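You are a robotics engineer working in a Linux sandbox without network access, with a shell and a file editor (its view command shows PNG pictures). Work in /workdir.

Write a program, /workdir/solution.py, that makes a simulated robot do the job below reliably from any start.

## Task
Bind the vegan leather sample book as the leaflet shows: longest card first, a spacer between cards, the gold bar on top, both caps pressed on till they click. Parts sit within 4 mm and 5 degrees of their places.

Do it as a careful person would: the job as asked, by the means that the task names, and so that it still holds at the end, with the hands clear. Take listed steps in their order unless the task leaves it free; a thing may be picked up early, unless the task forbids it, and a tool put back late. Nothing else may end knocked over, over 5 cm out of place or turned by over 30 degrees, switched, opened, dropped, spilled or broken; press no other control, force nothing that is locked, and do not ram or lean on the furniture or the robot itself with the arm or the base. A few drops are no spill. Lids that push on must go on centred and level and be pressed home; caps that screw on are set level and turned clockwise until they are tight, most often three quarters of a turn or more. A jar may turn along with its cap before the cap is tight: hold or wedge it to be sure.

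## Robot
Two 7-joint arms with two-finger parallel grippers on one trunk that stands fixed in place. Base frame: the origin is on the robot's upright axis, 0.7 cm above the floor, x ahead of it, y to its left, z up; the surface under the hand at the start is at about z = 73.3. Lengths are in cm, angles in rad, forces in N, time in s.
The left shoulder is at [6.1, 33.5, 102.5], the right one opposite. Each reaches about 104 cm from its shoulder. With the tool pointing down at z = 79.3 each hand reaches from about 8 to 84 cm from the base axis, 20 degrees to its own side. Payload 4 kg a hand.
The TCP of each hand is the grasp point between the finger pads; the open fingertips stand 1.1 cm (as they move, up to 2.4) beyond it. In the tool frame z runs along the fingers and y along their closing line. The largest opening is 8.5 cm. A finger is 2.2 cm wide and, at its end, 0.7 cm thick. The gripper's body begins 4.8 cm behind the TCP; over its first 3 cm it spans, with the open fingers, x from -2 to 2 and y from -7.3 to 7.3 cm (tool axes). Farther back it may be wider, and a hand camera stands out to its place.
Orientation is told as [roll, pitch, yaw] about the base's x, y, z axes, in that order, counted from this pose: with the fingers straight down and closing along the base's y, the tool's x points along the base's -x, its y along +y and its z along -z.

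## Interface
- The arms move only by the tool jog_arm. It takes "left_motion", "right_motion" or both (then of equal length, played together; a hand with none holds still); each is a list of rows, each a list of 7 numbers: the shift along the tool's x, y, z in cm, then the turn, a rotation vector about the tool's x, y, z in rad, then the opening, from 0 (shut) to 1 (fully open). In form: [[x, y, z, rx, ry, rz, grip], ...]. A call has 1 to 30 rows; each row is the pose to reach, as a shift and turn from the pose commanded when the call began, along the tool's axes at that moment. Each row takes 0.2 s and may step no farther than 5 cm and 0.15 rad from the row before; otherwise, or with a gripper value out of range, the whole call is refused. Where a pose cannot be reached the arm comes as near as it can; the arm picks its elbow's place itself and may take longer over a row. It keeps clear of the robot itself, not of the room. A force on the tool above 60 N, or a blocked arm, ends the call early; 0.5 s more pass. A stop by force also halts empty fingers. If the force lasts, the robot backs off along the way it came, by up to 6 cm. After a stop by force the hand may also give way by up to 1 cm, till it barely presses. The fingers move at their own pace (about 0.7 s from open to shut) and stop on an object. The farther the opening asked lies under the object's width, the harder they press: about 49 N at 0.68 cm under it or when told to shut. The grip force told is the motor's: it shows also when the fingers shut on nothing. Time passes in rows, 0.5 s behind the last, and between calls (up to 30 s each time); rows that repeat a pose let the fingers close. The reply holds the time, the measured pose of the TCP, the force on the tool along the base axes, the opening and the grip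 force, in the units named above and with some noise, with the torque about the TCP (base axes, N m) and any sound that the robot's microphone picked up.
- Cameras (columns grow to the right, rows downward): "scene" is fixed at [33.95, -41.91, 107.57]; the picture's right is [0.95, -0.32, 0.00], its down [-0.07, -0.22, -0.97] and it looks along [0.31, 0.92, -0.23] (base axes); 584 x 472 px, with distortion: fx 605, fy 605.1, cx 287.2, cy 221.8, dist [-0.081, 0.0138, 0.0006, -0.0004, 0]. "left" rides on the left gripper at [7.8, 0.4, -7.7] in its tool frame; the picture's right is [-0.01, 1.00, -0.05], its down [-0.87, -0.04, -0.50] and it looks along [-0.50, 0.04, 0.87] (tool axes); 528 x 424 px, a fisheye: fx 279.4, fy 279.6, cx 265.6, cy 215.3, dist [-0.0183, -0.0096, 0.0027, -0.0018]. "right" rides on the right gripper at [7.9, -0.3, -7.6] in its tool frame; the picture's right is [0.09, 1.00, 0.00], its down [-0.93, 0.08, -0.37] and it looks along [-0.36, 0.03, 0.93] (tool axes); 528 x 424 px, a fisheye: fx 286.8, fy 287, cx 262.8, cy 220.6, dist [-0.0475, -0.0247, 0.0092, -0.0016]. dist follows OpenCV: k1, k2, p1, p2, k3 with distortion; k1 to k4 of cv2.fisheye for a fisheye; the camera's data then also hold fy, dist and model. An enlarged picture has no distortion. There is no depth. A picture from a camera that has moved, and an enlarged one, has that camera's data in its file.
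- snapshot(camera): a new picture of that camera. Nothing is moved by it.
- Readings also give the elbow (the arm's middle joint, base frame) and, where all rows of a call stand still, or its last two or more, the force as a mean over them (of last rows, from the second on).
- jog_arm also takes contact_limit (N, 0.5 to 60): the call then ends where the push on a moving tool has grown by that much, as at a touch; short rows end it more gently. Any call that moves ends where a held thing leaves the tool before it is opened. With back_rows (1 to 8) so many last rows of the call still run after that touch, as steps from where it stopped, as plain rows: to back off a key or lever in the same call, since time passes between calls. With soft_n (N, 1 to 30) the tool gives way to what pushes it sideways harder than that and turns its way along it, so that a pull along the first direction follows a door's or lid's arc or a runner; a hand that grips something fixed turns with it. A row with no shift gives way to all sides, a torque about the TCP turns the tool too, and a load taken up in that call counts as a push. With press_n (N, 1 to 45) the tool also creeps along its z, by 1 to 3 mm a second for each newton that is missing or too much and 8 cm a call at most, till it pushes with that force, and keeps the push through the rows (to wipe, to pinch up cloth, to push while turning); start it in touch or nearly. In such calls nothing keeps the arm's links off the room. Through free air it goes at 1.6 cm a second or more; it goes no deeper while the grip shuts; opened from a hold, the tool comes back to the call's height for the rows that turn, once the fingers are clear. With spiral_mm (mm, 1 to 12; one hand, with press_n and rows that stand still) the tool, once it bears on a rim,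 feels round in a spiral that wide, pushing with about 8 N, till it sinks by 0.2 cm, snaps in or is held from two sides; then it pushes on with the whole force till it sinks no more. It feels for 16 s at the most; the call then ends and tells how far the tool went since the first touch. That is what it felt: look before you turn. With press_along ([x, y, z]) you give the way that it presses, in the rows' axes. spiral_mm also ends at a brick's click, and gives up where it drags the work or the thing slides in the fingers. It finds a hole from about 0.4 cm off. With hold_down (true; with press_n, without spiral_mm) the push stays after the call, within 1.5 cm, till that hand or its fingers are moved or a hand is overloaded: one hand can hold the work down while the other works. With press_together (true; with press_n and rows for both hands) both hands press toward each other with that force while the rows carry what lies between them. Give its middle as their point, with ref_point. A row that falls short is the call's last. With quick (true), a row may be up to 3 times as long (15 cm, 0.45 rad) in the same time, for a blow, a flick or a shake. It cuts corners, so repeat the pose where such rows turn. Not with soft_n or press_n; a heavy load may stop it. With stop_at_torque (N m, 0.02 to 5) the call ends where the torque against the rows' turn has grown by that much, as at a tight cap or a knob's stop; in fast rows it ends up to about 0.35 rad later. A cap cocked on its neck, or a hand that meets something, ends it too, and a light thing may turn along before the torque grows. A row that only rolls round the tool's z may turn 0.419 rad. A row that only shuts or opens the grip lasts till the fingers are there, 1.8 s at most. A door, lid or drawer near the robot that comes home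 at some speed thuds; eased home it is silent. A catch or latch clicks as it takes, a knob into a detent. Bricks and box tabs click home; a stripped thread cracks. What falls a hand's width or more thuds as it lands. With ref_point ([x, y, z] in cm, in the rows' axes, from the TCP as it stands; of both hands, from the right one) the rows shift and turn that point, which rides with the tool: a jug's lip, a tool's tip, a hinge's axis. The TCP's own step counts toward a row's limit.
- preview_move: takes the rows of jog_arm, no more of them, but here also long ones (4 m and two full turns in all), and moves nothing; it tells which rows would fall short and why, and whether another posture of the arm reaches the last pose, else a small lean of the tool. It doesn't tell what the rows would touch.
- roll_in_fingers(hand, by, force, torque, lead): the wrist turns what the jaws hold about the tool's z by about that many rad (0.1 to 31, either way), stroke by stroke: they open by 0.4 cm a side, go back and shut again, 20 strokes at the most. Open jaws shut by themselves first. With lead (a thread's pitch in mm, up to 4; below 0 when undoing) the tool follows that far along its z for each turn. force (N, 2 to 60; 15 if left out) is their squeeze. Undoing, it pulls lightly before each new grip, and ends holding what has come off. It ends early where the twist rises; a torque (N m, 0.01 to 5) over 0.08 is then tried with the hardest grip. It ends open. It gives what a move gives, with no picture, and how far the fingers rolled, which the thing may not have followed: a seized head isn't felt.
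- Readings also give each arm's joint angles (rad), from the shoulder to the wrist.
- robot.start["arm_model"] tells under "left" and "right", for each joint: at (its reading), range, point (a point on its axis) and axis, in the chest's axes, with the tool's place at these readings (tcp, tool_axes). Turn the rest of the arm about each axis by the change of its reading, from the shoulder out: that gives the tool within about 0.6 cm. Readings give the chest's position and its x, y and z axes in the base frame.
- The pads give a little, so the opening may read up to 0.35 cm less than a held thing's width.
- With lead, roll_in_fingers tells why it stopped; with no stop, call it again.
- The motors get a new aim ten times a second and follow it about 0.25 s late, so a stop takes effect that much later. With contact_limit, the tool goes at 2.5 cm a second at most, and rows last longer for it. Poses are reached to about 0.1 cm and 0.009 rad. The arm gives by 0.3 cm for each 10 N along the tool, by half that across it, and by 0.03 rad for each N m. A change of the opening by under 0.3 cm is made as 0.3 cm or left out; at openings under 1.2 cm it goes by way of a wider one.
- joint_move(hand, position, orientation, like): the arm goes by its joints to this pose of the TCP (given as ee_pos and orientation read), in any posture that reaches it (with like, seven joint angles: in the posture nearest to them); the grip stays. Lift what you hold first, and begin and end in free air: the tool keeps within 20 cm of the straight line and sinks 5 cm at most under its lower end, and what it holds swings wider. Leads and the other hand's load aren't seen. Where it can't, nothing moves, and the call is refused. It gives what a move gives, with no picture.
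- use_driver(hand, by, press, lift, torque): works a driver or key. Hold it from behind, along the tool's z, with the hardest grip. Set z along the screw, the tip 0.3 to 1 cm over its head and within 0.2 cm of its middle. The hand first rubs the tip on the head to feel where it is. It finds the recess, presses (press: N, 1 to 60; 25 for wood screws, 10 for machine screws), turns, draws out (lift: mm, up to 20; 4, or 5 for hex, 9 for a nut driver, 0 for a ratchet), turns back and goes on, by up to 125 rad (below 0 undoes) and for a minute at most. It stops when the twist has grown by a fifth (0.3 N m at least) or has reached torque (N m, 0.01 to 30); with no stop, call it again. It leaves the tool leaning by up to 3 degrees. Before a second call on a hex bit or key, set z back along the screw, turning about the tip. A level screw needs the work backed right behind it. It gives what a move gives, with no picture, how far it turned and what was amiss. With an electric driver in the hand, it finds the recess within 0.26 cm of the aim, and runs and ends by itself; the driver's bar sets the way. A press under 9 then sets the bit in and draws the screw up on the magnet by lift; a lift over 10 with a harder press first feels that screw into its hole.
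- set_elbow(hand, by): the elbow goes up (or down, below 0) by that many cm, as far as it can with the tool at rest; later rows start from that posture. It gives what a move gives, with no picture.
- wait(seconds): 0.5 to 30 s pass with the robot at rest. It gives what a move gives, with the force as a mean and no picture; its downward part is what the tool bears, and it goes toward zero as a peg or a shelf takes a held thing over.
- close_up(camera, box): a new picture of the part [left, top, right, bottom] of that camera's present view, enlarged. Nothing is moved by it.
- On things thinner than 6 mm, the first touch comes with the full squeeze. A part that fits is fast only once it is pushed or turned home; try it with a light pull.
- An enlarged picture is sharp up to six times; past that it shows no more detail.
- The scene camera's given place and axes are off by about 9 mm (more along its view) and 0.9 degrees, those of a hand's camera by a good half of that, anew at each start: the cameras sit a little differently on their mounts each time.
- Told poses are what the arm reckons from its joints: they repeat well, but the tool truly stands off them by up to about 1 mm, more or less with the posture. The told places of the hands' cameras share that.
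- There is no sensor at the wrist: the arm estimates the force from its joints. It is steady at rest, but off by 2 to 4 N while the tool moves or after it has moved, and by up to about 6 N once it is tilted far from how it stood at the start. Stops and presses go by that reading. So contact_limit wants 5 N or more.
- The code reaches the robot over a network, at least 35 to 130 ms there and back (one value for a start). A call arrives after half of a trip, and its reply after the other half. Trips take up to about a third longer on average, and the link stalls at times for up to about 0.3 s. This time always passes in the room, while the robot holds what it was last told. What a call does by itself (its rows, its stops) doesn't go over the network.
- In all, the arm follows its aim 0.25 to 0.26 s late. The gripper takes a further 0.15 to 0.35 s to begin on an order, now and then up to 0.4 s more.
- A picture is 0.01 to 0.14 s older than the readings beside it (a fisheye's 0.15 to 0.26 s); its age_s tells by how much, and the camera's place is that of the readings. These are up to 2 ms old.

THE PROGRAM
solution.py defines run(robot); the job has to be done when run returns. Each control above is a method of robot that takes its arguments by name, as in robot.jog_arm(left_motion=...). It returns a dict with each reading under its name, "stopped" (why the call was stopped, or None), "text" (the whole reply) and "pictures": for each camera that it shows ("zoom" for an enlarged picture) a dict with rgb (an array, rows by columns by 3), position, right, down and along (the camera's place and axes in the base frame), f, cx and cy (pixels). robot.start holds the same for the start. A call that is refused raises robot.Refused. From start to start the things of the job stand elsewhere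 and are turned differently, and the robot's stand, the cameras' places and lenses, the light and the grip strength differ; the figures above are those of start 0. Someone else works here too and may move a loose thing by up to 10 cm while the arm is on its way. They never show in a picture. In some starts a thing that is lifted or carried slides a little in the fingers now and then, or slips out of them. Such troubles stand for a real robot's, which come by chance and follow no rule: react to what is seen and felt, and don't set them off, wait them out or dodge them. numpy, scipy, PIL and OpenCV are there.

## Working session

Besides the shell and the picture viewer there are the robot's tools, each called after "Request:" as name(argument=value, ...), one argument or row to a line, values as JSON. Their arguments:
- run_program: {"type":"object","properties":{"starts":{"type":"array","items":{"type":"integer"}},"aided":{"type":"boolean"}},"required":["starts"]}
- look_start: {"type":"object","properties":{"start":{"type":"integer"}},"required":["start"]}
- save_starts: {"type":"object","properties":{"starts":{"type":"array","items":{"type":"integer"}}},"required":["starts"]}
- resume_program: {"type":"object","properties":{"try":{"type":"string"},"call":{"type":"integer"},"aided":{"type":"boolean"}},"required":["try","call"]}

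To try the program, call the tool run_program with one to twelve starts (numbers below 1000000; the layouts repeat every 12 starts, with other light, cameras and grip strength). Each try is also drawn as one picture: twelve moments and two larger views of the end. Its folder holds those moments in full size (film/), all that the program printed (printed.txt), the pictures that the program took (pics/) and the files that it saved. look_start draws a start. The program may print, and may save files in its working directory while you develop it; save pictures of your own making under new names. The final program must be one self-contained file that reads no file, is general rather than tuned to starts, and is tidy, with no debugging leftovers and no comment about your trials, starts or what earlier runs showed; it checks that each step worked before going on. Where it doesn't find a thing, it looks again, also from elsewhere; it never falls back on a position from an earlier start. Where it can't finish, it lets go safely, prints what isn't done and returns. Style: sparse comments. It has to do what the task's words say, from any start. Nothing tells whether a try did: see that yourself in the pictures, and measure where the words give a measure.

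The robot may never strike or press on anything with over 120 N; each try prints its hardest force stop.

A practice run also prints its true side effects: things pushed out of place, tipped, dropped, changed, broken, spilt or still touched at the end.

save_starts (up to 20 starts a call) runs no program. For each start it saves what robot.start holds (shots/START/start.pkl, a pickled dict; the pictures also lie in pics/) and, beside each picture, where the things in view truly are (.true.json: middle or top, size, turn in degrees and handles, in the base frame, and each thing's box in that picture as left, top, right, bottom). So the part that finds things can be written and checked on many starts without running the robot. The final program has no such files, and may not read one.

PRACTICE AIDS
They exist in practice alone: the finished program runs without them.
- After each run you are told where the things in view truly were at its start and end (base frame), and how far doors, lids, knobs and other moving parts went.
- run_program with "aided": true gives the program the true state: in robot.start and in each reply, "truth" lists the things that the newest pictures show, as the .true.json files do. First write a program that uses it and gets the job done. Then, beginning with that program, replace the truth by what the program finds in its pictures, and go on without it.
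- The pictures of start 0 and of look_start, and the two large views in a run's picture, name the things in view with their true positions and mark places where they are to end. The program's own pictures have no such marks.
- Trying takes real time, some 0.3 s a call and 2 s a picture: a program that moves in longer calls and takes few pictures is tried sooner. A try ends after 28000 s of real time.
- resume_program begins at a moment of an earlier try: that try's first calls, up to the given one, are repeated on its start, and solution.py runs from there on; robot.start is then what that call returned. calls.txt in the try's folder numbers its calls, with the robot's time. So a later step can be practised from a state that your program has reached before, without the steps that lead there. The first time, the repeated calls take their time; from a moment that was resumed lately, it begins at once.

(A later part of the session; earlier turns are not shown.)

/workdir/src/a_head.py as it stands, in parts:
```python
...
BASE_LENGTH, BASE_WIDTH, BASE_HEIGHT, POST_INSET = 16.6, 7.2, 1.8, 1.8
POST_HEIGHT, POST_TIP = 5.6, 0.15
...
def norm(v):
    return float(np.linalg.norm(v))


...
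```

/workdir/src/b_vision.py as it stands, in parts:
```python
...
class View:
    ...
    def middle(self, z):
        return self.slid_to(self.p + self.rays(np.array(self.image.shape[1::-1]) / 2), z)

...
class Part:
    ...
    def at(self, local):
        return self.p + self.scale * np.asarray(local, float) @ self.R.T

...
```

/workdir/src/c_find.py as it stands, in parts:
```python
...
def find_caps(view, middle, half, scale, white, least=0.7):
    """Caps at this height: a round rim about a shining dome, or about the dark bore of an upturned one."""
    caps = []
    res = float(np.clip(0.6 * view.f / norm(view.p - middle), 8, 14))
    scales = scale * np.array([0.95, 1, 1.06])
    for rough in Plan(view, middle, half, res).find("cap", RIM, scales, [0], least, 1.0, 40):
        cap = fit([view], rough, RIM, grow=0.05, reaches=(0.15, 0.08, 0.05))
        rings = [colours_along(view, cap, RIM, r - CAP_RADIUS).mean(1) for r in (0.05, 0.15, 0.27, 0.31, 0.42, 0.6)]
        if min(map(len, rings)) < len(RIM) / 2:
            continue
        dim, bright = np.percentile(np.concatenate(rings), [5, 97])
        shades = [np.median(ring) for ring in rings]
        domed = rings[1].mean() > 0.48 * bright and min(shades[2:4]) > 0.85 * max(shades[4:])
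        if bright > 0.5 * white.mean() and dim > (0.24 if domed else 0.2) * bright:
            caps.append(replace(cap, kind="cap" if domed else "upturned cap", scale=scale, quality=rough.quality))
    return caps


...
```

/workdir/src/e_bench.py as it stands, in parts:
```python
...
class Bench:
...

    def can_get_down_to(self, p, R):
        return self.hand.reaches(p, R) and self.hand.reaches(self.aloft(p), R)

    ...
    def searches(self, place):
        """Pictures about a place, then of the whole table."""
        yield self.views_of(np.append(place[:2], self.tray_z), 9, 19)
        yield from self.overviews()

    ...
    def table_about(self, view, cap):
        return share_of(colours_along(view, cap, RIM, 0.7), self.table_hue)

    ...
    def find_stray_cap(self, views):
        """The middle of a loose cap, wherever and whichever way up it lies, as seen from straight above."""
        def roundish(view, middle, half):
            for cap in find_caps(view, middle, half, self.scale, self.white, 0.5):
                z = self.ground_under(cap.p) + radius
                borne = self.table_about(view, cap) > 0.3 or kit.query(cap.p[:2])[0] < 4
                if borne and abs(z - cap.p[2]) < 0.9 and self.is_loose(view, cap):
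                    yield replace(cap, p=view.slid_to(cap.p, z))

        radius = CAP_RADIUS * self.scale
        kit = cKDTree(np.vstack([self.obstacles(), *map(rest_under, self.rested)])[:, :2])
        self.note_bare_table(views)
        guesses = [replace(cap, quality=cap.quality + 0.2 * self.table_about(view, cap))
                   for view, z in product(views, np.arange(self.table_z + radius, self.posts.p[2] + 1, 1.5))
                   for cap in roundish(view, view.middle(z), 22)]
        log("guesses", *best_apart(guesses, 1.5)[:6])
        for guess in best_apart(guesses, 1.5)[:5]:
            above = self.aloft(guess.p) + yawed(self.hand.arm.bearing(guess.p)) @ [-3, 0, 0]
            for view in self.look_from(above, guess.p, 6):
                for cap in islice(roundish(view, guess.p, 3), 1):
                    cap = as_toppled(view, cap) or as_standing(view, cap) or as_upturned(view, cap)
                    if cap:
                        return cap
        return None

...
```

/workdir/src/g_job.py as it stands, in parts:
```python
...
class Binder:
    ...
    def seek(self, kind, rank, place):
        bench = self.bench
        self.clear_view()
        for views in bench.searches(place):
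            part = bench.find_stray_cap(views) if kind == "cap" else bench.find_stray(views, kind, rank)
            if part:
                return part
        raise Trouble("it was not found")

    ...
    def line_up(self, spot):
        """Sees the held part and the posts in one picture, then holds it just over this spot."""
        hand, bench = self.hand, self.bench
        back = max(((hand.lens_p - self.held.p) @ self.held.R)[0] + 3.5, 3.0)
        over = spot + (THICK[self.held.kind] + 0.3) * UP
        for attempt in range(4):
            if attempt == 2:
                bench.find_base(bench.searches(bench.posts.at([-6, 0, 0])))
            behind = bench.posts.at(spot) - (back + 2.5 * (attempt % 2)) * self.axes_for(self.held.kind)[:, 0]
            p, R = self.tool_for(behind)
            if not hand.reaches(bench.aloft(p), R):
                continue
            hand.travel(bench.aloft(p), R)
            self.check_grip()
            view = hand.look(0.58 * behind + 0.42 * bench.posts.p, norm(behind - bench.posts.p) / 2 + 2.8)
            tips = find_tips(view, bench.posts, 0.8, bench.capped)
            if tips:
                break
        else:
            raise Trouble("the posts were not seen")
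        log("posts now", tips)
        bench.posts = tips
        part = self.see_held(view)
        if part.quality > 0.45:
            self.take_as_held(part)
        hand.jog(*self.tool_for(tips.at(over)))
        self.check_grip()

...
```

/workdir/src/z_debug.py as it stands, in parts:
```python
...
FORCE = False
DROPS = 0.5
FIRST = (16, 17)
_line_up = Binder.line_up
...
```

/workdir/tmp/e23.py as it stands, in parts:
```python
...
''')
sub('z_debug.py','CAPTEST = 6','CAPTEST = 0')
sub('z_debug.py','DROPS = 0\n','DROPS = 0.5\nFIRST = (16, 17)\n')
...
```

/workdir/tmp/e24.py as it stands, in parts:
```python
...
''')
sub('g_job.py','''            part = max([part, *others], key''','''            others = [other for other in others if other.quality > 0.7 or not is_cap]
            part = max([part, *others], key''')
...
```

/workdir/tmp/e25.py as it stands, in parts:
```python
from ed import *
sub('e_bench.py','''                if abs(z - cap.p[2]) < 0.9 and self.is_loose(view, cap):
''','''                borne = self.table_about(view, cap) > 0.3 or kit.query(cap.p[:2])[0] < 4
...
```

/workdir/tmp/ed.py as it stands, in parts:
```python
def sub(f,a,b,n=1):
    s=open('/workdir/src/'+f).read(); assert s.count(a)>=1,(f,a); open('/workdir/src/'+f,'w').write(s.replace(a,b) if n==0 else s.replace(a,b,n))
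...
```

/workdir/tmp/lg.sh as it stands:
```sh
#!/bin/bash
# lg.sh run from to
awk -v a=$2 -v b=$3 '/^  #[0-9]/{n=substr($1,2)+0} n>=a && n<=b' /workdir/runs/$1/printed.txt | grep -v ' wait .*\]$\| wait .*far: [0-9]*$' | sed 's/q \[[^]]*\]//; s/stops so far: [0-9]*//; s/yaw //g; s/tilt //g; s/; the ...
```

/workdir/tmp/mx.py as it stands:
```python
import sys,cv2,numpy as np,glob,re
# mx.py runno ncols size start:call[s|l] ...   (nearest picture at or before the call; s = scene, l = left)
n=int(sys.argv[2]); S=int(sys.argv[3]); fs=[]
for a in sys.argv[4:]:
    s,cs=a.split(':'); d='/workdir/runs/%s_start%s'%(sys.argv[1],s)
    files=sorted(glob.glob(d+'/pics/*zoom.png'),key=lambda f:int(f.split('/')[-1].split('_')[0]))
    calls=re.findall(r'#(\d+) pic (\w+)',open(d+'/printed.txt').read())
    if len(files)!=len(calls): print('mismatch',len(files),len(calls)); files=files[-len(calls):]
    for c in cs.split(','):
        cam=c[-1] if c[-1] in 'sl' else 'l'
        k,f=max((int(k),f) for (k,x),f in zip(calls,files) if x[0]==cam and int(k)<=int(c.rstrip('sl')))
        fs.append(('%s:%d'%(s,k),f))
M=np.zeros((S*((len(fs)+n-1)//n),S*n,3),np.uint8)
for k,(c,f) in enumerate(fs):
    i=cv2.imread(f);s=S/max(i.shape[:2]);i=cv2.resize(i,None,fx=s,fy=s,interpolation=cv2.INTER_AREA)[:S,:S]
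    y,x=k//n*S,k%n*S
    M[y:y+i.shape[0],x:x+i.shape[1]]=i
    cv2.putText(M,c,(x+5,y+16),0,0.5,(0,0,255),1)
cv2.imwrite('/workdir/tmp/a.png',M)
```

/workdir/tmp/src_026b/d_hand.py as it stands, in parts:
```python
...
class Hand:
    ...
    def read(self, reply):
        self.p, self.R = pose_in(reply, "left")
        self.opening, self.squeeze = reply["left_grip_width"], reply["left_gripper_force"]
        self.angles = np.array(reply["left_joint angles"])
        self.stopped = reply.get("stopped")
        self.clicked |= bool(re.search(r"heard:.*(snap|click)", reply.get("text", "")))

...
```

Request:
run_program(
  starts=[119,120,121,122,123,124],
)

```text
start 119: the program ran to its end; ended at 1038 s after 681 calls; force stops 0; side effects: none; picture: runs/030_start119/film.png
truly, at the start (base frame, cm): sample book base middle [70.0, 46.5, 78.0], turned -101.0 degrees; cork sample card middle [64.7, 73.6, 76.6], turned -96.0 degrees; spacer strip middle [45.8, 53.8, 76.3], turned 11.0 degrees; vinyl sample card middle [68.6, 31.7, 76.6], turned -87.0 degrees; spacer strip middle [46.9, 49.1, 76.3], turned 14.0 degrees; pineapple sample card middle [69.6, 22.4, 76.6], turned -87.0 degrees; spacer strip middle [48.1, 43.6, 76.3], turned -157.0 degrees; grape sample card middle [65.5, 64.0, 76.6], turned -96.0 degrees; spacer strip middle [48.3, 38.3, 76.3], turned 20.0 degrees; cactus sample card middle [53.9, 31.0, 76.6], turned -87.0 degrees; spacer strip middle [53.1, 54.9, 76.3], turned -10.0 degrees; mushroom sample card middle [51.3, 75.1, 76.6], turned -96.0 degrees; spacer strip middle [53.8, 50.1, 76.3], turned 32.0 degrees; algae sample card middle [55.5, 21.7, 76.6], turned -87.0 degrees; spacer strip middle [55.6, 44.9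, 76.3], turned 35.0 degrees; apple sample card middle [51.4, 65.6, 76.6], turned -96.0 degrees
truly, at the end (base frame, cm): sample book base middle [69.9, 46.6, 78.0], turned -101.0 degrees; cork sample card middle [69.8, 46.6, 76.4], turned -101.0 degrees; spacer strip middle [76.0, 45.5, 79.1], turned 79.0 degrees; vinyl sample card middle [70.4, 46.5, 76.9], turned -101.0 degrees; spacer strip middle [75.9, 45.5, 78.6], turned 79.0 degrees; pineapple sample card middle [71.0, 46.5, 77.5], turned -101.0 degrees; spacer strip middle [75.9, 45.5, 77.6], turned -101.0 degrees; grape sample card middle [71.7, 46.3, 78.0], turned -101.0 degrees; spacer strip middle [75.9, 45.5, 78.1], turned 79.0 degrees; cactus sample card middle [72.2, 46.2, 78.5], turned -101.0 degrees; spacer strip middle [75.9, 45.5, 79.7], turned 79.0 degrees; mushroom sample card middle [72.8, 46.1, 79.0], turned -101.0 degrees; spacer strip middle [75.9, 45.4, 77.1], turned 79.0 degrees; algae sample card middle [73.5, 46.0, 79.5], turned -101.0 degrees; spacer strip middle [75.9, 45.5, 76.6], turned 79.0 degrees; apple sample card middle [74.1, 45.9, 80.0], turned -101.0 degrees

start 120: the program ran to its end; ended at 905 s after 627 calls; force stops 0; side effects: none; picture: runs/030_start120/film.png
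truly, at the start (base frame, cm): sample book base middle [80.7, 35.2, 76.9], turned -86.0 degrees; cork sample card middle [74.2, 61.5, 75.3], turned -111.0 degrees; spacer strip middle [60.4, 45.5, 75.2], turned -23.0 degrees; vinyl sample card middle [71.4, 20.1, 75.3], turned -107.0 degrees; spacer strip middle [58.8, 41.4, 75.2], turned -16.0 degrees; pineapple sample card middle [69.3, 11.1, 75.3], turned -107.0 degrees; spacer strip middle [57.0, 37.3, 75.2], turned -11.0 degrees; grape sample card middle [72.7, 52.2, 75.3], turned -111.0 degrees; spacer strip middle [55.4, 32.4, 75.2], turned 174.0 degrees; cactus sample card middle [57.1, 24.5, 75.3], turned -107.0 degrees; spacer strip middle [67.2, 42.8, 75.2], turned -12.0 degrees; mushroom sample card middle [61.4, 66.4, 75.3], turned -111.0 degrees; spacer strip middle [65.0, 38.4, 75.2], turned 164.0 degrees; algae sample card middle [55.6, 15.3, 75.3], turned -107.0 degrees; spacer strip middle [63.4, 33.9, 75.2], turned 147.0 degrees; apple sample card middle [59.2, 57.4, 75.3], turned -111.0 degrees
truly, at the end (base frame, cm): sample book base middle [80.7, 35.2, 76.9], turned -86.0 degrees; cork sample card middle [80.6, 35.2, 75.3], turned -86.0 degrees; spacer strip middle [87.1, 35.6, 77.1], turned -86.0 degrees; vinyl sample card middle [81.3, 35.3, 75.8], turned -86.0 degrees; spacer strip middle [87.1, 35.6, 78.7], turned -87.0 degrees; pineapple sample card middle [81.8, 35.3, 76.4], turned -86.0 degrees; spacer strip middle [87.1, 35.6, 76.0], turned -86.0 degrees; grape sample card middle [82.5, 35.4, 76.9], turned -86.0 degrees; spacer strip middle [87.1, 35.7, 75.4], turned 94.0 degrees; cactus sample card middle [83.2, 35.4, 77.4], turned -86.0 degrees; spacer strip middle [87.1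, 35.6, 77.6], turned -86.0 degrees; mushroom sample card middle [83.8, 35.4, 78.0], turned -86.0 degrees; spacer strip middle [87.1, 35.6, 78.1], turned 93.0 degrees; algae sample card middle [84.4, 35.5, 78.5], turned -87.0 degrees; spacer strip middle [87.0, 35.6, 76.5], turned 94.0 degrees; apple sample card middle [85.1, 35.5, 79.1], turned -87.0 degrees

start 121: the program ran to its end; ended at 896 s after 632 calls; force stops 0; side effects: none; picture: runs/030_start121/film.png
truly, at the start (base frame, cm): sample book base middle [76.3, 41.0, 78.1], turned -83.0 degrees; cork sample card middle [71.2, 65.7, 76.6], turned -89.0 degrees; spacer strip middle [54.2, 48.8, 76.5], turned -16.0 degrees; vinyl sample card middle [69.9, 22.0, 76.6], turned -103.0 degrees; spacer strip middle [52.6, 43.6, 76.5], turned -20.0 degrees; pineapple sample card middle [68.4, 13.1, 76.6], turned -103.0 degrees; spacer strip middle [51.0, 39.2, 76.5], turned -34.0 degrees; grape sample card middle [73.3, 56.7, 76.6], turned -89.0 degrees; spacer strip middle [49.6, 34.9, 76.5], turned -2.0 degrees; cactus sample card middle [55.6, 25.3, 76.6], turned -103.0 degrees; spacer strip middle [61.2, 46.4, 76.5], turned 147.0 degrees; mushroom sample card middle [57.8, 65.4, 76.6], turned -89.0 degrees; spacer strip middle [59.5, 42.1, 76.5], turned -14.0 degrees; algae sample card middle [54.8, 16.3, 76.6], turned -103.0 degrees; spacer strip middle [57.6, 36.9, 76.5], turned 172.0 degrees; apple sample card middle [59.2, 56.4, 76.6], turned -89.0 degrees
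truly, at the end (base frame, cm): sample book base middle [76.6, 41.1, 78.1], turned -83.0 degrees; cork sample card middle [76.4, 41.1, 76.6], turned -83.0 degrees; spacer strip middle [82.6, 41.8, 77.2], turned -84.0 degrees; vinyl sample card middle [77.1, 41.2, 77.1], turned -83.0 degrees; spacer strip middle [82.6, 41.8, 78.7], turned -84.0 degrees; pineapple sample card middle [77.6, 41.3, 77.6], turned -84.0 degrees; spacer strip middle [82.5, 41.8, 79.3], turned 96.0 degrees; grape sample card middle [78.3, 41.3, 78.1], turned -84.0 degrees; spacer strip middle [82.5, 41.8, 77.7], turned -84.0 degrees; cactus sample card middle [78.9, 41.4, 78.6], turned -84.0 degrees; spacer strip middle [82.5, 41.8, 76.7], turned 97.0 degrees; mushroom sample card middle [79.4, 41.5, 79.1], turned -84.0 degrees; spacer strip middle [82.6, 41.8, 78.2], turned -84.0 degrees; algae sample card middle [80.1, 41.5, 79.6], turned -84.0 degrees; spacer strip middle [82.6, 41.8, 79.8], turned 97.0 degrees; apple sample card middle [80.7, 41.6, 80.1], turned -83.0 degrees

start 122: the program ran to its end; ended at 1062 s after 708 calls; force stops 0; side effects: none; picture: runs/030_start122/film.png
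truly, at the start (base frame, cm): sample book base middle [71.7, 49.5, 77.4], turned -109.0 degrees; cork sample card middle [67.7, 73.0, 75.6], turned -93.0 degrees; spacer strip middle [48.5, 55.5, 75.3], turned -153.0 degrees; vinyl sample card middle [68.8, 31.6, 75.6], turned -84.0 degrees; spacer strip middle [48.6, 49.8, 75.3], turned 164.0 degrees; pineapple sample card middle [70.4, 22.3, 75.6], turned -84.0 degrees; spacer strip middle [48.3, 45.0, 75.3], turned 175.0 degrees; grape sample card middle [69.3, 63.5, 75.6], turned -93.0 degrees; spacer strip middle [48.0, 39.3, 75.3], turned 179.0 degrees; cactus sample card middle [52.1, 29.9, 75.6], turned -84.0 degrees; spacer strip middle [56.2, 55.5, 75.3], turned 171.0 degrees; mushroom sample card middle [52.4, 73.7, 75.6], turned -93.0 degrees; spacer strip middle [56.4, 50.1, 75.3], turned 5.0 degrees; algae sample card middle [54.4, 20.7, 75.6], turned -84.0 degrees; spacer strip middle [56.3, 44.2, 75.3], turned 174.0 degrees; apple sample card middle [53.3, 64.3, 75.6], turned -93.0 degrees
truly, at the end (base frame, cm): sample book base middle [71.8, 49.5, 77.4], turned -108.0 degrees; cork sample card middle [71.7, 49.6, 75.7], turned -109.0 degrees; spacer strip middle [78.2, 47.4, 75.8], turned 72.0 degrees; vinyl sample card middle [72.3, 49.3, 76.2], turned -108.0 degrees; spacer strip middle [78.2, 47.4, 78.1], turned -108.0 degrees; pineapple sample card middle [72.9, 49.1, 76.8], turned -108.0 degrees; spacer strip middle [78.1, 47.4, 76.4], turned -108.0 degrees; grape sample card middle [73.5, 48.9, 77.3], turned -108.0 degrees; spacer strip middle [78.1, 47.4, 79.2], turned -108.0 degrees; cactus sample card middle [74.3, 48.7, 77.9], turned -108.0 degrees; spacer strip middle [78.1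, 47.4, 77.5], turned -108.0 degrees; mushroom sample card middle [74.9, 48.4, 78.5], turned -108.0 degrees; spacer strip middle [78.2, 47.3, 78.6], turned 72.0 degrees; algae sample card middle [75.5, 48.2, 79.0], turned -108.0 degrees; spacer strip middle [78.1, 47.4, 76.9], turned -108.0 degrees; apple sample card middle [76.1, 48.1, 79.6], turned -108.0 degrees

start 123: the program ran to its end; ended at 950 s after 638 calls; force stops 0; side effects: none; picture: runs/030_start123/film.png
truly, at the start (base frame, cm): sample book base middle [69.3, 52.2, 77.5], turned -75.0 degrees; cork sample card middle [55.6, 79.7, 75.9], turned -70.0 degrees; spacer strip middle [47.2, 56.1, 76.0], turned -154.0 degrees; vinyl sample card middle [69.6, 37.0, 75.9], turned -78.0 degrees; spacer strip middle [48.5, 51.6, 76.0], turned -164.0 degrees; pineapple sample card middle [72.1, 28.9, 75.9], turned -78.0 degrees; spacer strip middle [48.7, 46.9, 76.0], turned 7.0 degrees; grape sample card middle [60.5, 72.5, 75.9], turned -70.0 degrees; spacer strip middle [49.0, 42.6, 76.0], turned -4.0 degrees; cactus sample card middle [53.4, 33.6, 75.9], turned -78.0 degrees; spacer strip middle [55.4, 57.0, 76.0], turned 155.0 degrees; mushroom sample card middle [41.4, 74.4, 75.9], turned -70.0 degrees; spacer strip middle [55.4, 53.0, 76.0], turned -22.0 degrees; algae sample card middle [56.5, 25.6, 75.9], turned -78.0 degrees; spacer strip middle [56.3, 48.3, 76.0], turned -16.0 degrees; apple sample card middle [45.6, 67.0, 75.9], turned -70.0 degrees
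truly, at the end (base frame, cm): sample book base middle [69.3, 52.2, 77.5], turned -75.0 degrees; cork sample card middle [69.2, 52.2, 76.0], turned -75.0 degrees; spacer strip middle [75.1, 53.7, 78.2], turned -75.0 degrees; vinyl sample card middle [69.8, 52.3, 76.5], turned -75.0 degrees; spacer strip middle [75.1, 53.8, 79.2], turned -75.0 degrees; pineapple sample card middle [70.4, 52.5, 77.0], turned -75.0 degrees; spacer strip middle [75.2, 53.8, 78.7], turned -75.0 degrees; grape sample card middle [71.0, 52.7, 77.5], turned -75.0 degrees; spacer strip middle [75.1, 53.8, 77.6], turned -75.0 degrees; cactus sample card middle [71.6, 52.8, 78.0], turned -75.0 degrees; spacer strip middle [75.1, 53.8, 76.1], turned 105.0 degrees; mushroom sample card middle [72.2, 52.9, 78.5], turned -75.0 degrees; spacer strip middle [75.2, 53.8, 76.6], turned -75.0 degrees; algae sample card middle [72.7, 53.1, 79.0], turned -75.0 degrees; spacer strip middle [75.2, 53.8, 77.1], turned -75.0 degrees; apple sample card middle [73.3, 53.3, 79.5], turned -75.0 degrees

start 124: the program ran to its end; ended at 1098 s after 806 calls; force stops 0; side effects: none; picture: runs/030_start124/film.png
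truly, at the start (base frame, cm): sample book base middle [81.1, 36.5, 78.3], turned -105.0 degrees; cork sample card middle [83.8, 63.4, 76.3], turned -101.0 degrees; spacer strip middle [55.0, 46.9, 76.2], turned 178.0 degrees; vinyl sample card middle [76.6, 23.3, 76.3], turned -93.0 degrees; spacer strip middle [55.5, 42.3, 76.2], turned 22.0 degrees; pineapple sample card middle [76.9, 14.8, 76.3], turned -93.0 degrees; spacer strip middle [55.5, 37.6, 76.2], turned -7.0 degrees; grape sample card middle [84.1, 54.6, 76.3], turned -101.0 degrees; spacer strip middle [56.0, 32.4, 76.2], turned 177.0 degrees; cactus sample card middle [60.9, 24.2, 76.3], turned -93.0 degrees; spacer strip middle [63.1, 47.9, 76.2], turned 166.0 degrees; mushroom sample card middle [69.6, 66.2, 76.3], turned -101.0 degrees; spacer strip middle [63.0, 42.6, 76.2], turned -179.0 degrees; algae sample card middle [61.7, 15.5, 76.3], turned -93.0 degrees; spacer strip middle [64.0, 38.0, 76.2], turned 12.0 degrees; apple sample card middle [69.2, 57.5, 76.3], turned -101.0 degrees
truly, at the end (base frame, cm): sample book base middle [81.1, 36.5, 78.3], turned -105.0 degrees; cork sample card middle [81.0, 36.5, 76.6], turned -105.0 degrees; spacer strip middle [87.7, 34.6, 78.5], turned -105.0 degrees; vinyl sample card middle [81.6, 36.4, 77.2], turned -105.0 degrees; spacer strip middle [87.7, 34.7, 76.7], turned 75.0 degrees; pineapple sample card middle [82.3, 36.1, 77.7], turned -105.0 degrees; spacer strip middle [87.7, 34.6, 79.6], turned 75.0 degrees; grape sample card middle [83.0, 35.9, 78.3], turned -105.0 degrees; spacer strip middle [87.7, 34.6, 79.1], turned -106.0 degrees; cactus sample card middle [83.6, 35.8, 78.9], turned -105.0 degrees; spacer strip middle [87.7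, 34.7, 80.2], turned -105.0 degrees; mushroom sample card middle [84.4, 35.6, 79.5], turned -106.0 degrees; spacer strip middle [87.7, 34.6, 77.9], turned -105.0 degrees; algae sample card middle [85.1, 35.4, 80.0], turned -105.0 degrees; spacer strip middle [87.8, 34.7, 77.3], turned 74.0 degrees; apple sample card middle [85.7, 35.2, 80.6], turned -105.0 degrees
```

```bash
cd /workdir && python3 tmp/ev.py 030 700; cp -r src tmp/src_030; bash tmp/lg.sh 029_start117 561 580 110
```

```text
119 681 |cap8 496:DROP1.0 506:UPT 507:r5.4 532:notstay 547:TOP 548:r4.4 555:missed 570:TOP 571:r4.0 595:notstay 607:CAP 629:notfound 639:TOP 640:r5.4 DONE
120 627 |cap8 502:thud 503:DROP0.6 513:CAP 537:notfound 547:TOP 548:r4.1 573:notstay 585:TOP 586:r5.4 DONE
121 632 |bar7 510:AGAIN entry 0.534 |cap8 538:DROP0.2 551:CAP 582:cannot 592:CAP 593:r4.0 DONE
122 708 |spacer4 323:NT |bar7 514:AGAIN over |cap8 536:notstay 548:CAP 561:thud 562:DROP0.7 572:CAP 603:clicked False 616:notfound 626:TOP 627:r4.4 643:NT 643:notfound 653:TOP 654:r5.4 697:clicked False DONE
123 638 |cap8 505:DROP0.2 515:CAP 546:notfound 556:TOP 557:r4.1 580:notstay 592:TOP 593:r5.4 DONE
124 806 |cap8 495:DROP0.5 505:CAP 537:NT 537:notfound 654:CAP 658:NT 658:notfound 768:CAP 769:r4.0 DONE
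 #561 pic left 122
tips <posts [72.96 50.52 80.91] -13.0 0.0 0.0 s0.957 q0.97>
posts now <posts [72.93 50.53 80.91] -13.9 0.0 -0.0 s0.957 q1.00>
held <cap [67.42 50.66 83.78] 14.1 0.3 0.1 s0.957 q1.00> <cap [67.42 50.71 83.78] 13.6 0.3 0.1 s0.959 q0.91>
 #562 jog_arm [72.79, 51.98, 84.03] F [-1.0, -1.4, 0.8] w 1.4 51.5 
 #563 jog_arm [72.75, 51.94, 83.21] F [-0.5, -1.0, -0.1] w 1.4 51.8 
 #564 jog_arm [72.77, 51.92, 83.11] F [-0.4, -1.2, 1.1] w 1.4 51.8 stopped in row 5 : the force on the tool ch
 #565 jog_arm [72.75, 51.9, 83.04] F [-0.6, 0.1, 3.7] w 1.44 51.4 
 #567 jog_arm [72.63, 51.89, 82.84] F [0.7, -0.5, 0.1] w 1.4 51.1 
 #569 jog_arm [72.68, 51.92, 82.78] F [-0.4, -1.1, 0.8] w 1.4 51.5 
 #571 jog_arm [72.73, 51.96, 82.75] F [0.2, -0.5, 2.5] w 1.4 51.6 
clicked False
 #573 jog_arm [72.7, 51.92, 82.73] F [-0.7, -0.2, 3.2] w 1.96 0.5 
 #574 jog_arm [72.66, 51.93, 85.35] F [0.4, -0.5, 0.2] w 1.96 0.0 
 #575 jog_arm [72.91, 52.08, 85.37] F [0.6, 0.2, 0.5] w 1.96 0.2 
 #576 jog_arm [72.92, 52.09, 85.37] F [0.5, 0.1, 0.5] w 0.0 41.8 
 #577 jog_arm [72.96, 52.09, 84.43] F [-0.7, -0.7, 0.7] w 0.0 41.6 
 #578 jog_arm [73.03, 52.09, 84.21] F [-2.8, -0.4, 5.8] w 0.0 42.1 
 #579 jog_arm [72.92, 52.09, 84.11] F [-0.3, -0.7, 1.2] w 0.0 41.6 heard: snap
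```

```bash
cd /workdir && python3 - <<'E'
import glob,re
out=[]
for d in sorted(glob.glob('runs/0[123]*_start*')):
    if d[5:8]<'014': continue
    L=open(d+'/printed.txt').read().splitlines(); n=None
    for l in L:
        if l.startswith('held <cap'): n=0;fb=None
        elif n is not None and 'jog_arm' in l:
            n+=1
            if n==1: g=re.search(r' w \S+ (\S+)',l).group(1)
            if 'snap' in l: out.append((float(g),n-3 if fb is None else 'F%d'%(n-fb-6),d.split('start')[1])); n=None
        elif n is not None and 'snap' in l: out.append((float(g),'%sw'%(n-3 if fb is None else 'F%d'%(n-fb-6)),d.split('start')[1])); n=None
        elif l.startswith('clicked False'): fb=n
import collections
print(collections.Counter(o[1] for o in out)); print([o for o in out if str(o[1])[0] in 'F4'])
E
awk '/^  #[0-9]/{n=substr($1,2)+0} /^(guesses|STRAY)/&&n>537&&n<660{print n, $0} /^(foot|barrel|dome)/&&n>537&&n<660{print n,$0}' runs/030_start124/printed.txt | sed 's/yaw [^q]*q/q/g; s/  */ /g; s/upturned cap/U/g; s/\(\.[0-9]\)[0-9]\([] ]\)/\1\2/g' | cut -c1-230; python3 tmp/mx.py 030 4 380 124:541,544,654 122:707s
```

```text
Counter({1: 35, 3: 21, 2: 18, 0: 6, 'F2': 4, 'F1': 4, 4: 2, 'F-5': 1})
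[(65.8, 'F-5', '36'), (37.5, 'F2', '55'), (73.7, 4, '68'), (40.6, 'F1', '70'), (21.7, 'F2', '74'), (21.7, 'F2', '74'), (42.1, 'F1', '100'), (61.6, 4, '91'), (51.5, 'F1', '117'), (37.8, 'F2', '122'), (36.9, 'F1', '122')]
544 guesses <U [63.0 0.0 75.6] q1.02> <U [65.5 6.7 75.6] q1.02> <cap [55.1 -4.3 75.6] q0.87> <cap [79.2 -1.9 75.6] q0.81> <cap [ 49.8 -19.6 75.2] q0.81> <cap [72.0 3.3 75.6] q0.76>
547 barrel <toppled cap [63.0 -0.3 75.6] q1.24>
547 dome 1.062 4.774
547 foot 0.354
550 barrel <toppled cap [65.8 6.7 75.6] q1.21>
550 dome 1.059 4.920
550 foot 0.438
553 barrel <toppled cap [54.3 -4.5 75.6] q1.05>
553 dome 1.147 7.943
553 foot 0.188
556 barrel <toppled cap [79.8 -1.6 75.6] q1.07>
556 dome 1.120 4.831
556 foot 0.260
560 barrel <toppled cap [ 50.0 -19.8 75.2] q1.07>
560 dome 0.890 7.169
560 foot 0.198
573 guesses <U [65.7 6.4 75.6] q1.01> <U [62.9 -0.7 75.6] q0.96> <cap [73.7 -1.7 75.6] q0.82> <cap [57.8 2.7 75.6] q0.78> <U [58.4 9.5 75.6] q0.76> <cap [57.2 8.0 75.6] q0.70>
579 barrel <toppled cap [65.8 6.7 75.6] q1.21>
579 dome 1.090 4.896
579 foot 0.469
582 barrel <toppled cap [63.1 -0.0 75.6] q1.23>
582 dome 1.082 4.855
582 foot 0.385
585 barrel <toppled cap [74.7 -2.3 75.6] q1.19>
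585 dome 1.101 4.660
585 foot 0.354
588 barrel <toppled cap [58.6 3. 75.6] q0.62>
588 dome 0.082 5.643
588 foot 0.188
591 barrel <toppled cap [57.2 8.0 75.6] q0.99>
591 dome 0.974 4.818
591 foot 0.229
605 guesses <U [65.8 6.1 75.6] q0.99> <U [63.0 -1.2 75.2] q0.95> <cap [73.6 -1.6 75.6] q0.85> <cap [64.7 7.5 75.6] q0.78> <cap [80.6 -2.9 75.2] q0.74> <cap [57.7 2.6 75.6] q0.74>
611 barrel <toppled cap [65.8 6.6 75.6] q1.20>
611 dome 1.094 4.973
611 foot 0.448
614 barrel <toppled cap [63.0 -0.3 75.6] q1.29>
614 dome 1.115 4.834
614 foot 0.385
617 barrel <toppled cap [74.6 -2.3 75.6] q1.15>
617 dome 1.090 4.605
617 foot 0.323
620 barrel <toppled cap [65.8 6.6 75.6] q1.18>
620 dome 1.027 4.830
620 foot 0.438
623 barrel <toppled cap [79.8 -1.5 75.6] q1.14>
623 dome 1.146 4.844
623 foot 0.250
635 guesses <U [65.6 6.6 75.6] q1.03> <cap [57.4 2.7 75.6] q0.77> <cap [59.2 3.3 75.6] q0.70> <U [79.4 41.6 75.2] q0.70> <cap [77.3 37.3 79.4] q0.69> <cap [74.5 39.7 77.7] q0.69>
641 barrel <toppled cap [65.8 6.6 75.6] q1.23>
641 dome 1.063 4.967
641 foot 0.427
644 barrel <toppled cap [58.5 3.0 75.6] q0.67>
644 dome 0.067 4.700
644 foot 0.167
654 barrel <toppled cap [77.9 37.3 79.4] q1.25>
654 dome 0.646 30.878
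654 STRAY <cap [77.7 37.6 79.4] q0.61>
```

View /workdir/tmp/a.png

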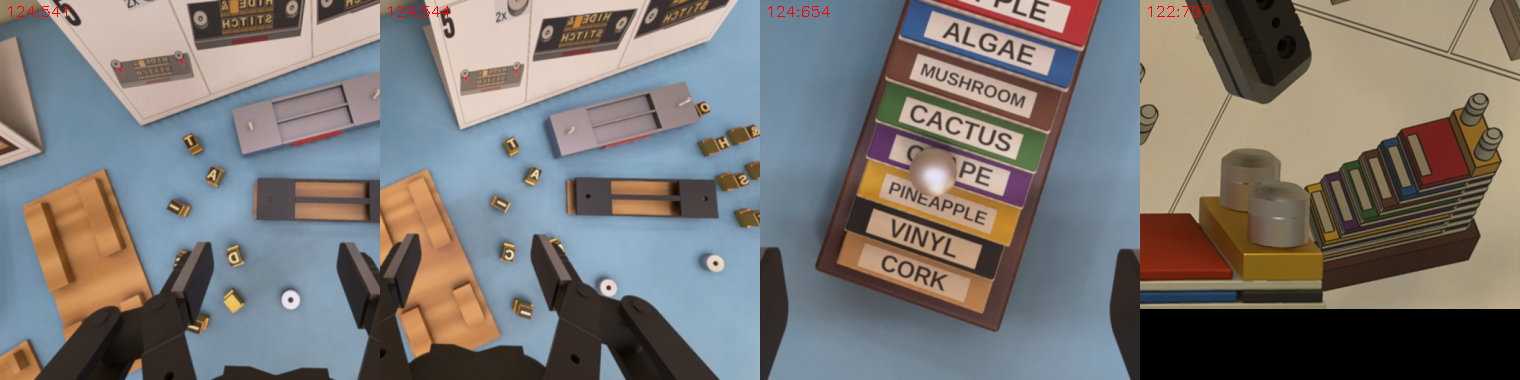

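```bash
cd /workdir/tmp && cat > e26.py <<'E'
from ed import *
sub('e_bench.py','''        guesses = [replace(cap, quality=cap.quality + 0.2 * self.table_about(view, cap))
                   for view, z in product(views, np.arange(self.table_z + radius, self.posts.p[2] + 1, 1.5))
                   for cap in roundish(view, view.middle(z), 22)]
''','''        guesses = []
        for view, z in product(views, np.arange(self.table_z + radius, self.posts.p[2] + 1, 1.5)):
            for cap in roundish(view, view.middle(z), 22):
                cap.quality += 0.2 * self.table_about(view, cap) - 0.012 * norm(cap.p - self.book_middle())
                guesses.append(cap)
''')
sub('e_bench.py','''    def can_get_down_to(''','''    def book_middle(self):
        return self.posts.at([POST_INSET - BASE_LENGTH / 2, 0, -POST_HEIGHT / 2])

    def can_get_down_to(''')
sub('g_job.py','bench.searches(bench.posts.at([-6, 0, 0]))','bench.searches(bench.book_middle())')
sub('g_job.py','for views in bench.searches(place):','for views in bench.searches(bench.book_middle() if kind == "cap" else place):')
sub('z_debug.py','DROPS = 0.5\n','DROPS = 0\n')
E
python3 e26.py; cd ..; ./build.sh; bash tmp/lg.sh 030_start121 499 522 150 | grep -v "^tips"; bash tmp/lg.sh 029_start118 260 268 150 | grep -v "^tips"
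```

```text
 #499 jog_arm [56.3, 31.95, 85.17] F [-0.9, -0.9, -2.3] w 5.21 17.1 
 #500 joint_move [65.95, 36.46, 85.1] F [-0.7, 0.0, -0.4] w 5.21 16.7 
 #501 joint_move [70.83, 38.73, 85.08] F [-1.0, 0.0, -3.1] w 5.21 16.8 
 #502 joint_move [75.65, 40.99, 85.1] F [-0.6, -1.1, -2.7] w 5.21 16.5 
 #504 pic left 105
posts now <posts [82.48 41.82 81.52] 6.9 -0.0 0.0 s0.929 q1.00>
held <bar [76.07 41.03 83.79] 7.1 -0.1 -0.2 s0.929 q0.87> <bar [76.01 41.04 83.67] 7.5 -0.1 -0.1 s0.929 q0.85>
 #505 jog_arm [82.14, 41.77, 83.87] F [-0.6, -0.2, -1.4] w 5.21 16.9 
 #507 pic left 106
held <bar [82.47 41.82 82.5 ] 6.9 -0.1 -0.1 s0.929 q0.85> <bar [82.5 41.8 82.46] 7.1 -0.2 0.2 s0.929 q0.85>
 #508 jog_arm [82.2, 41.77, 83.28] F [0.8, 0.4, 4.0] w 5.21 17.2 
 #510 pic left 107
AGAIN entry 0.534
 #511 jog_arm [82.21, 41.73, 85.15] F [-0.3, 0.1, -3.0] w 5.21 17.1 
 #512 joint_move [75.7, 40.98, 85.1] F [0.1, 1.0, -1.6] w 5.21 16.8 
 #514 pic left 108
posts now <posts [82.45 41.8 81.52] 6.8 -0.0 0.0 s0.929 q1.00>
held <bar [76.04 41.04 83.68] 6.9 -0.1 -0.1 s0.929 q0.85> <bar [76.03 40.99 83.62] 6.9 -0.1 0.0 s0.929 q0.85>
 #515 jog_arm [82.03, 41.75, 83.91] F [-1.2, -0.2, -2.4] w 5.21 17.1 
 #517 pic left 109
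held <bar [82.41 41.79 82.4 ] 6.9 -0.1 0.1 s0.929 q0.85> <bar [82.44 41.81 82.4 ] 7.0 -0.2 0.4 s0.929 q0.87>
 #518 jog_arm [82.09, 41.78, 82.73] F [-0.8, -0.7, -1.4] w 5.21 17.5 
 #520 pic left 110
held <bar [82.45 41.8 81.28] 6.9 -0.1 0.1 s0.929 q0.85> <bar [82.44 41.81 81.19] 7.0 -0.1 0.2 s0.929 q0.93>
 #521 jog_arm [82.09, 41.79, 82.56] F [-0.6, -0.5, -1.5] w 5.21 17.1 
 #522 jog_arm [82.08, 41.79, 82.56] F [-0.5, -0.6, -1.4] w 6.11 0.1 
 #261 pic left 57
posts now <posts [75.13 55.8 82.27] 3.8 -0.0 -0.0 s1.041 q0.75>
held <spacer [68.53 55.39 84.28] 3.8 0.2 0.1 s1.041 q0.92> <spacer [68.45 55.34 84.21] 4.1 -0.7 -0.4 s1.041 q1.00>
 #262 jog_arm [74.91, 55.83, 84.58] F [-1.0, -0.5, -1.8] w 5.85 16.0 
 #264 pic left 58
held <spacer [75.13 55.81 82.92] 4.0 -0.1 -0.3 s1.041 q1.00> <spacer [75.18 55.83 82.93] 4.1 -0.3 1.1 s1.041 q0.99>
 #265 jog_arm [74.89, 55.82, 83.41] F [0.0, -0.7, -1.0] w 5.85 16.3 
 #267 pic left 59
held <spacer [75.15 55.81 81.79] 4.0 -0.1 -0.3 s1.041 q1.00> <spacer [75.17 55.83 81.83] 4.1 -0.5 1.0 s1.041 q0.94>
AGAIN entry 0.010
 #268 jog_arm [74.88, 55.8, 85.91] F [-0.1, -0.1, -2.3] w 5.85 15.9 
```

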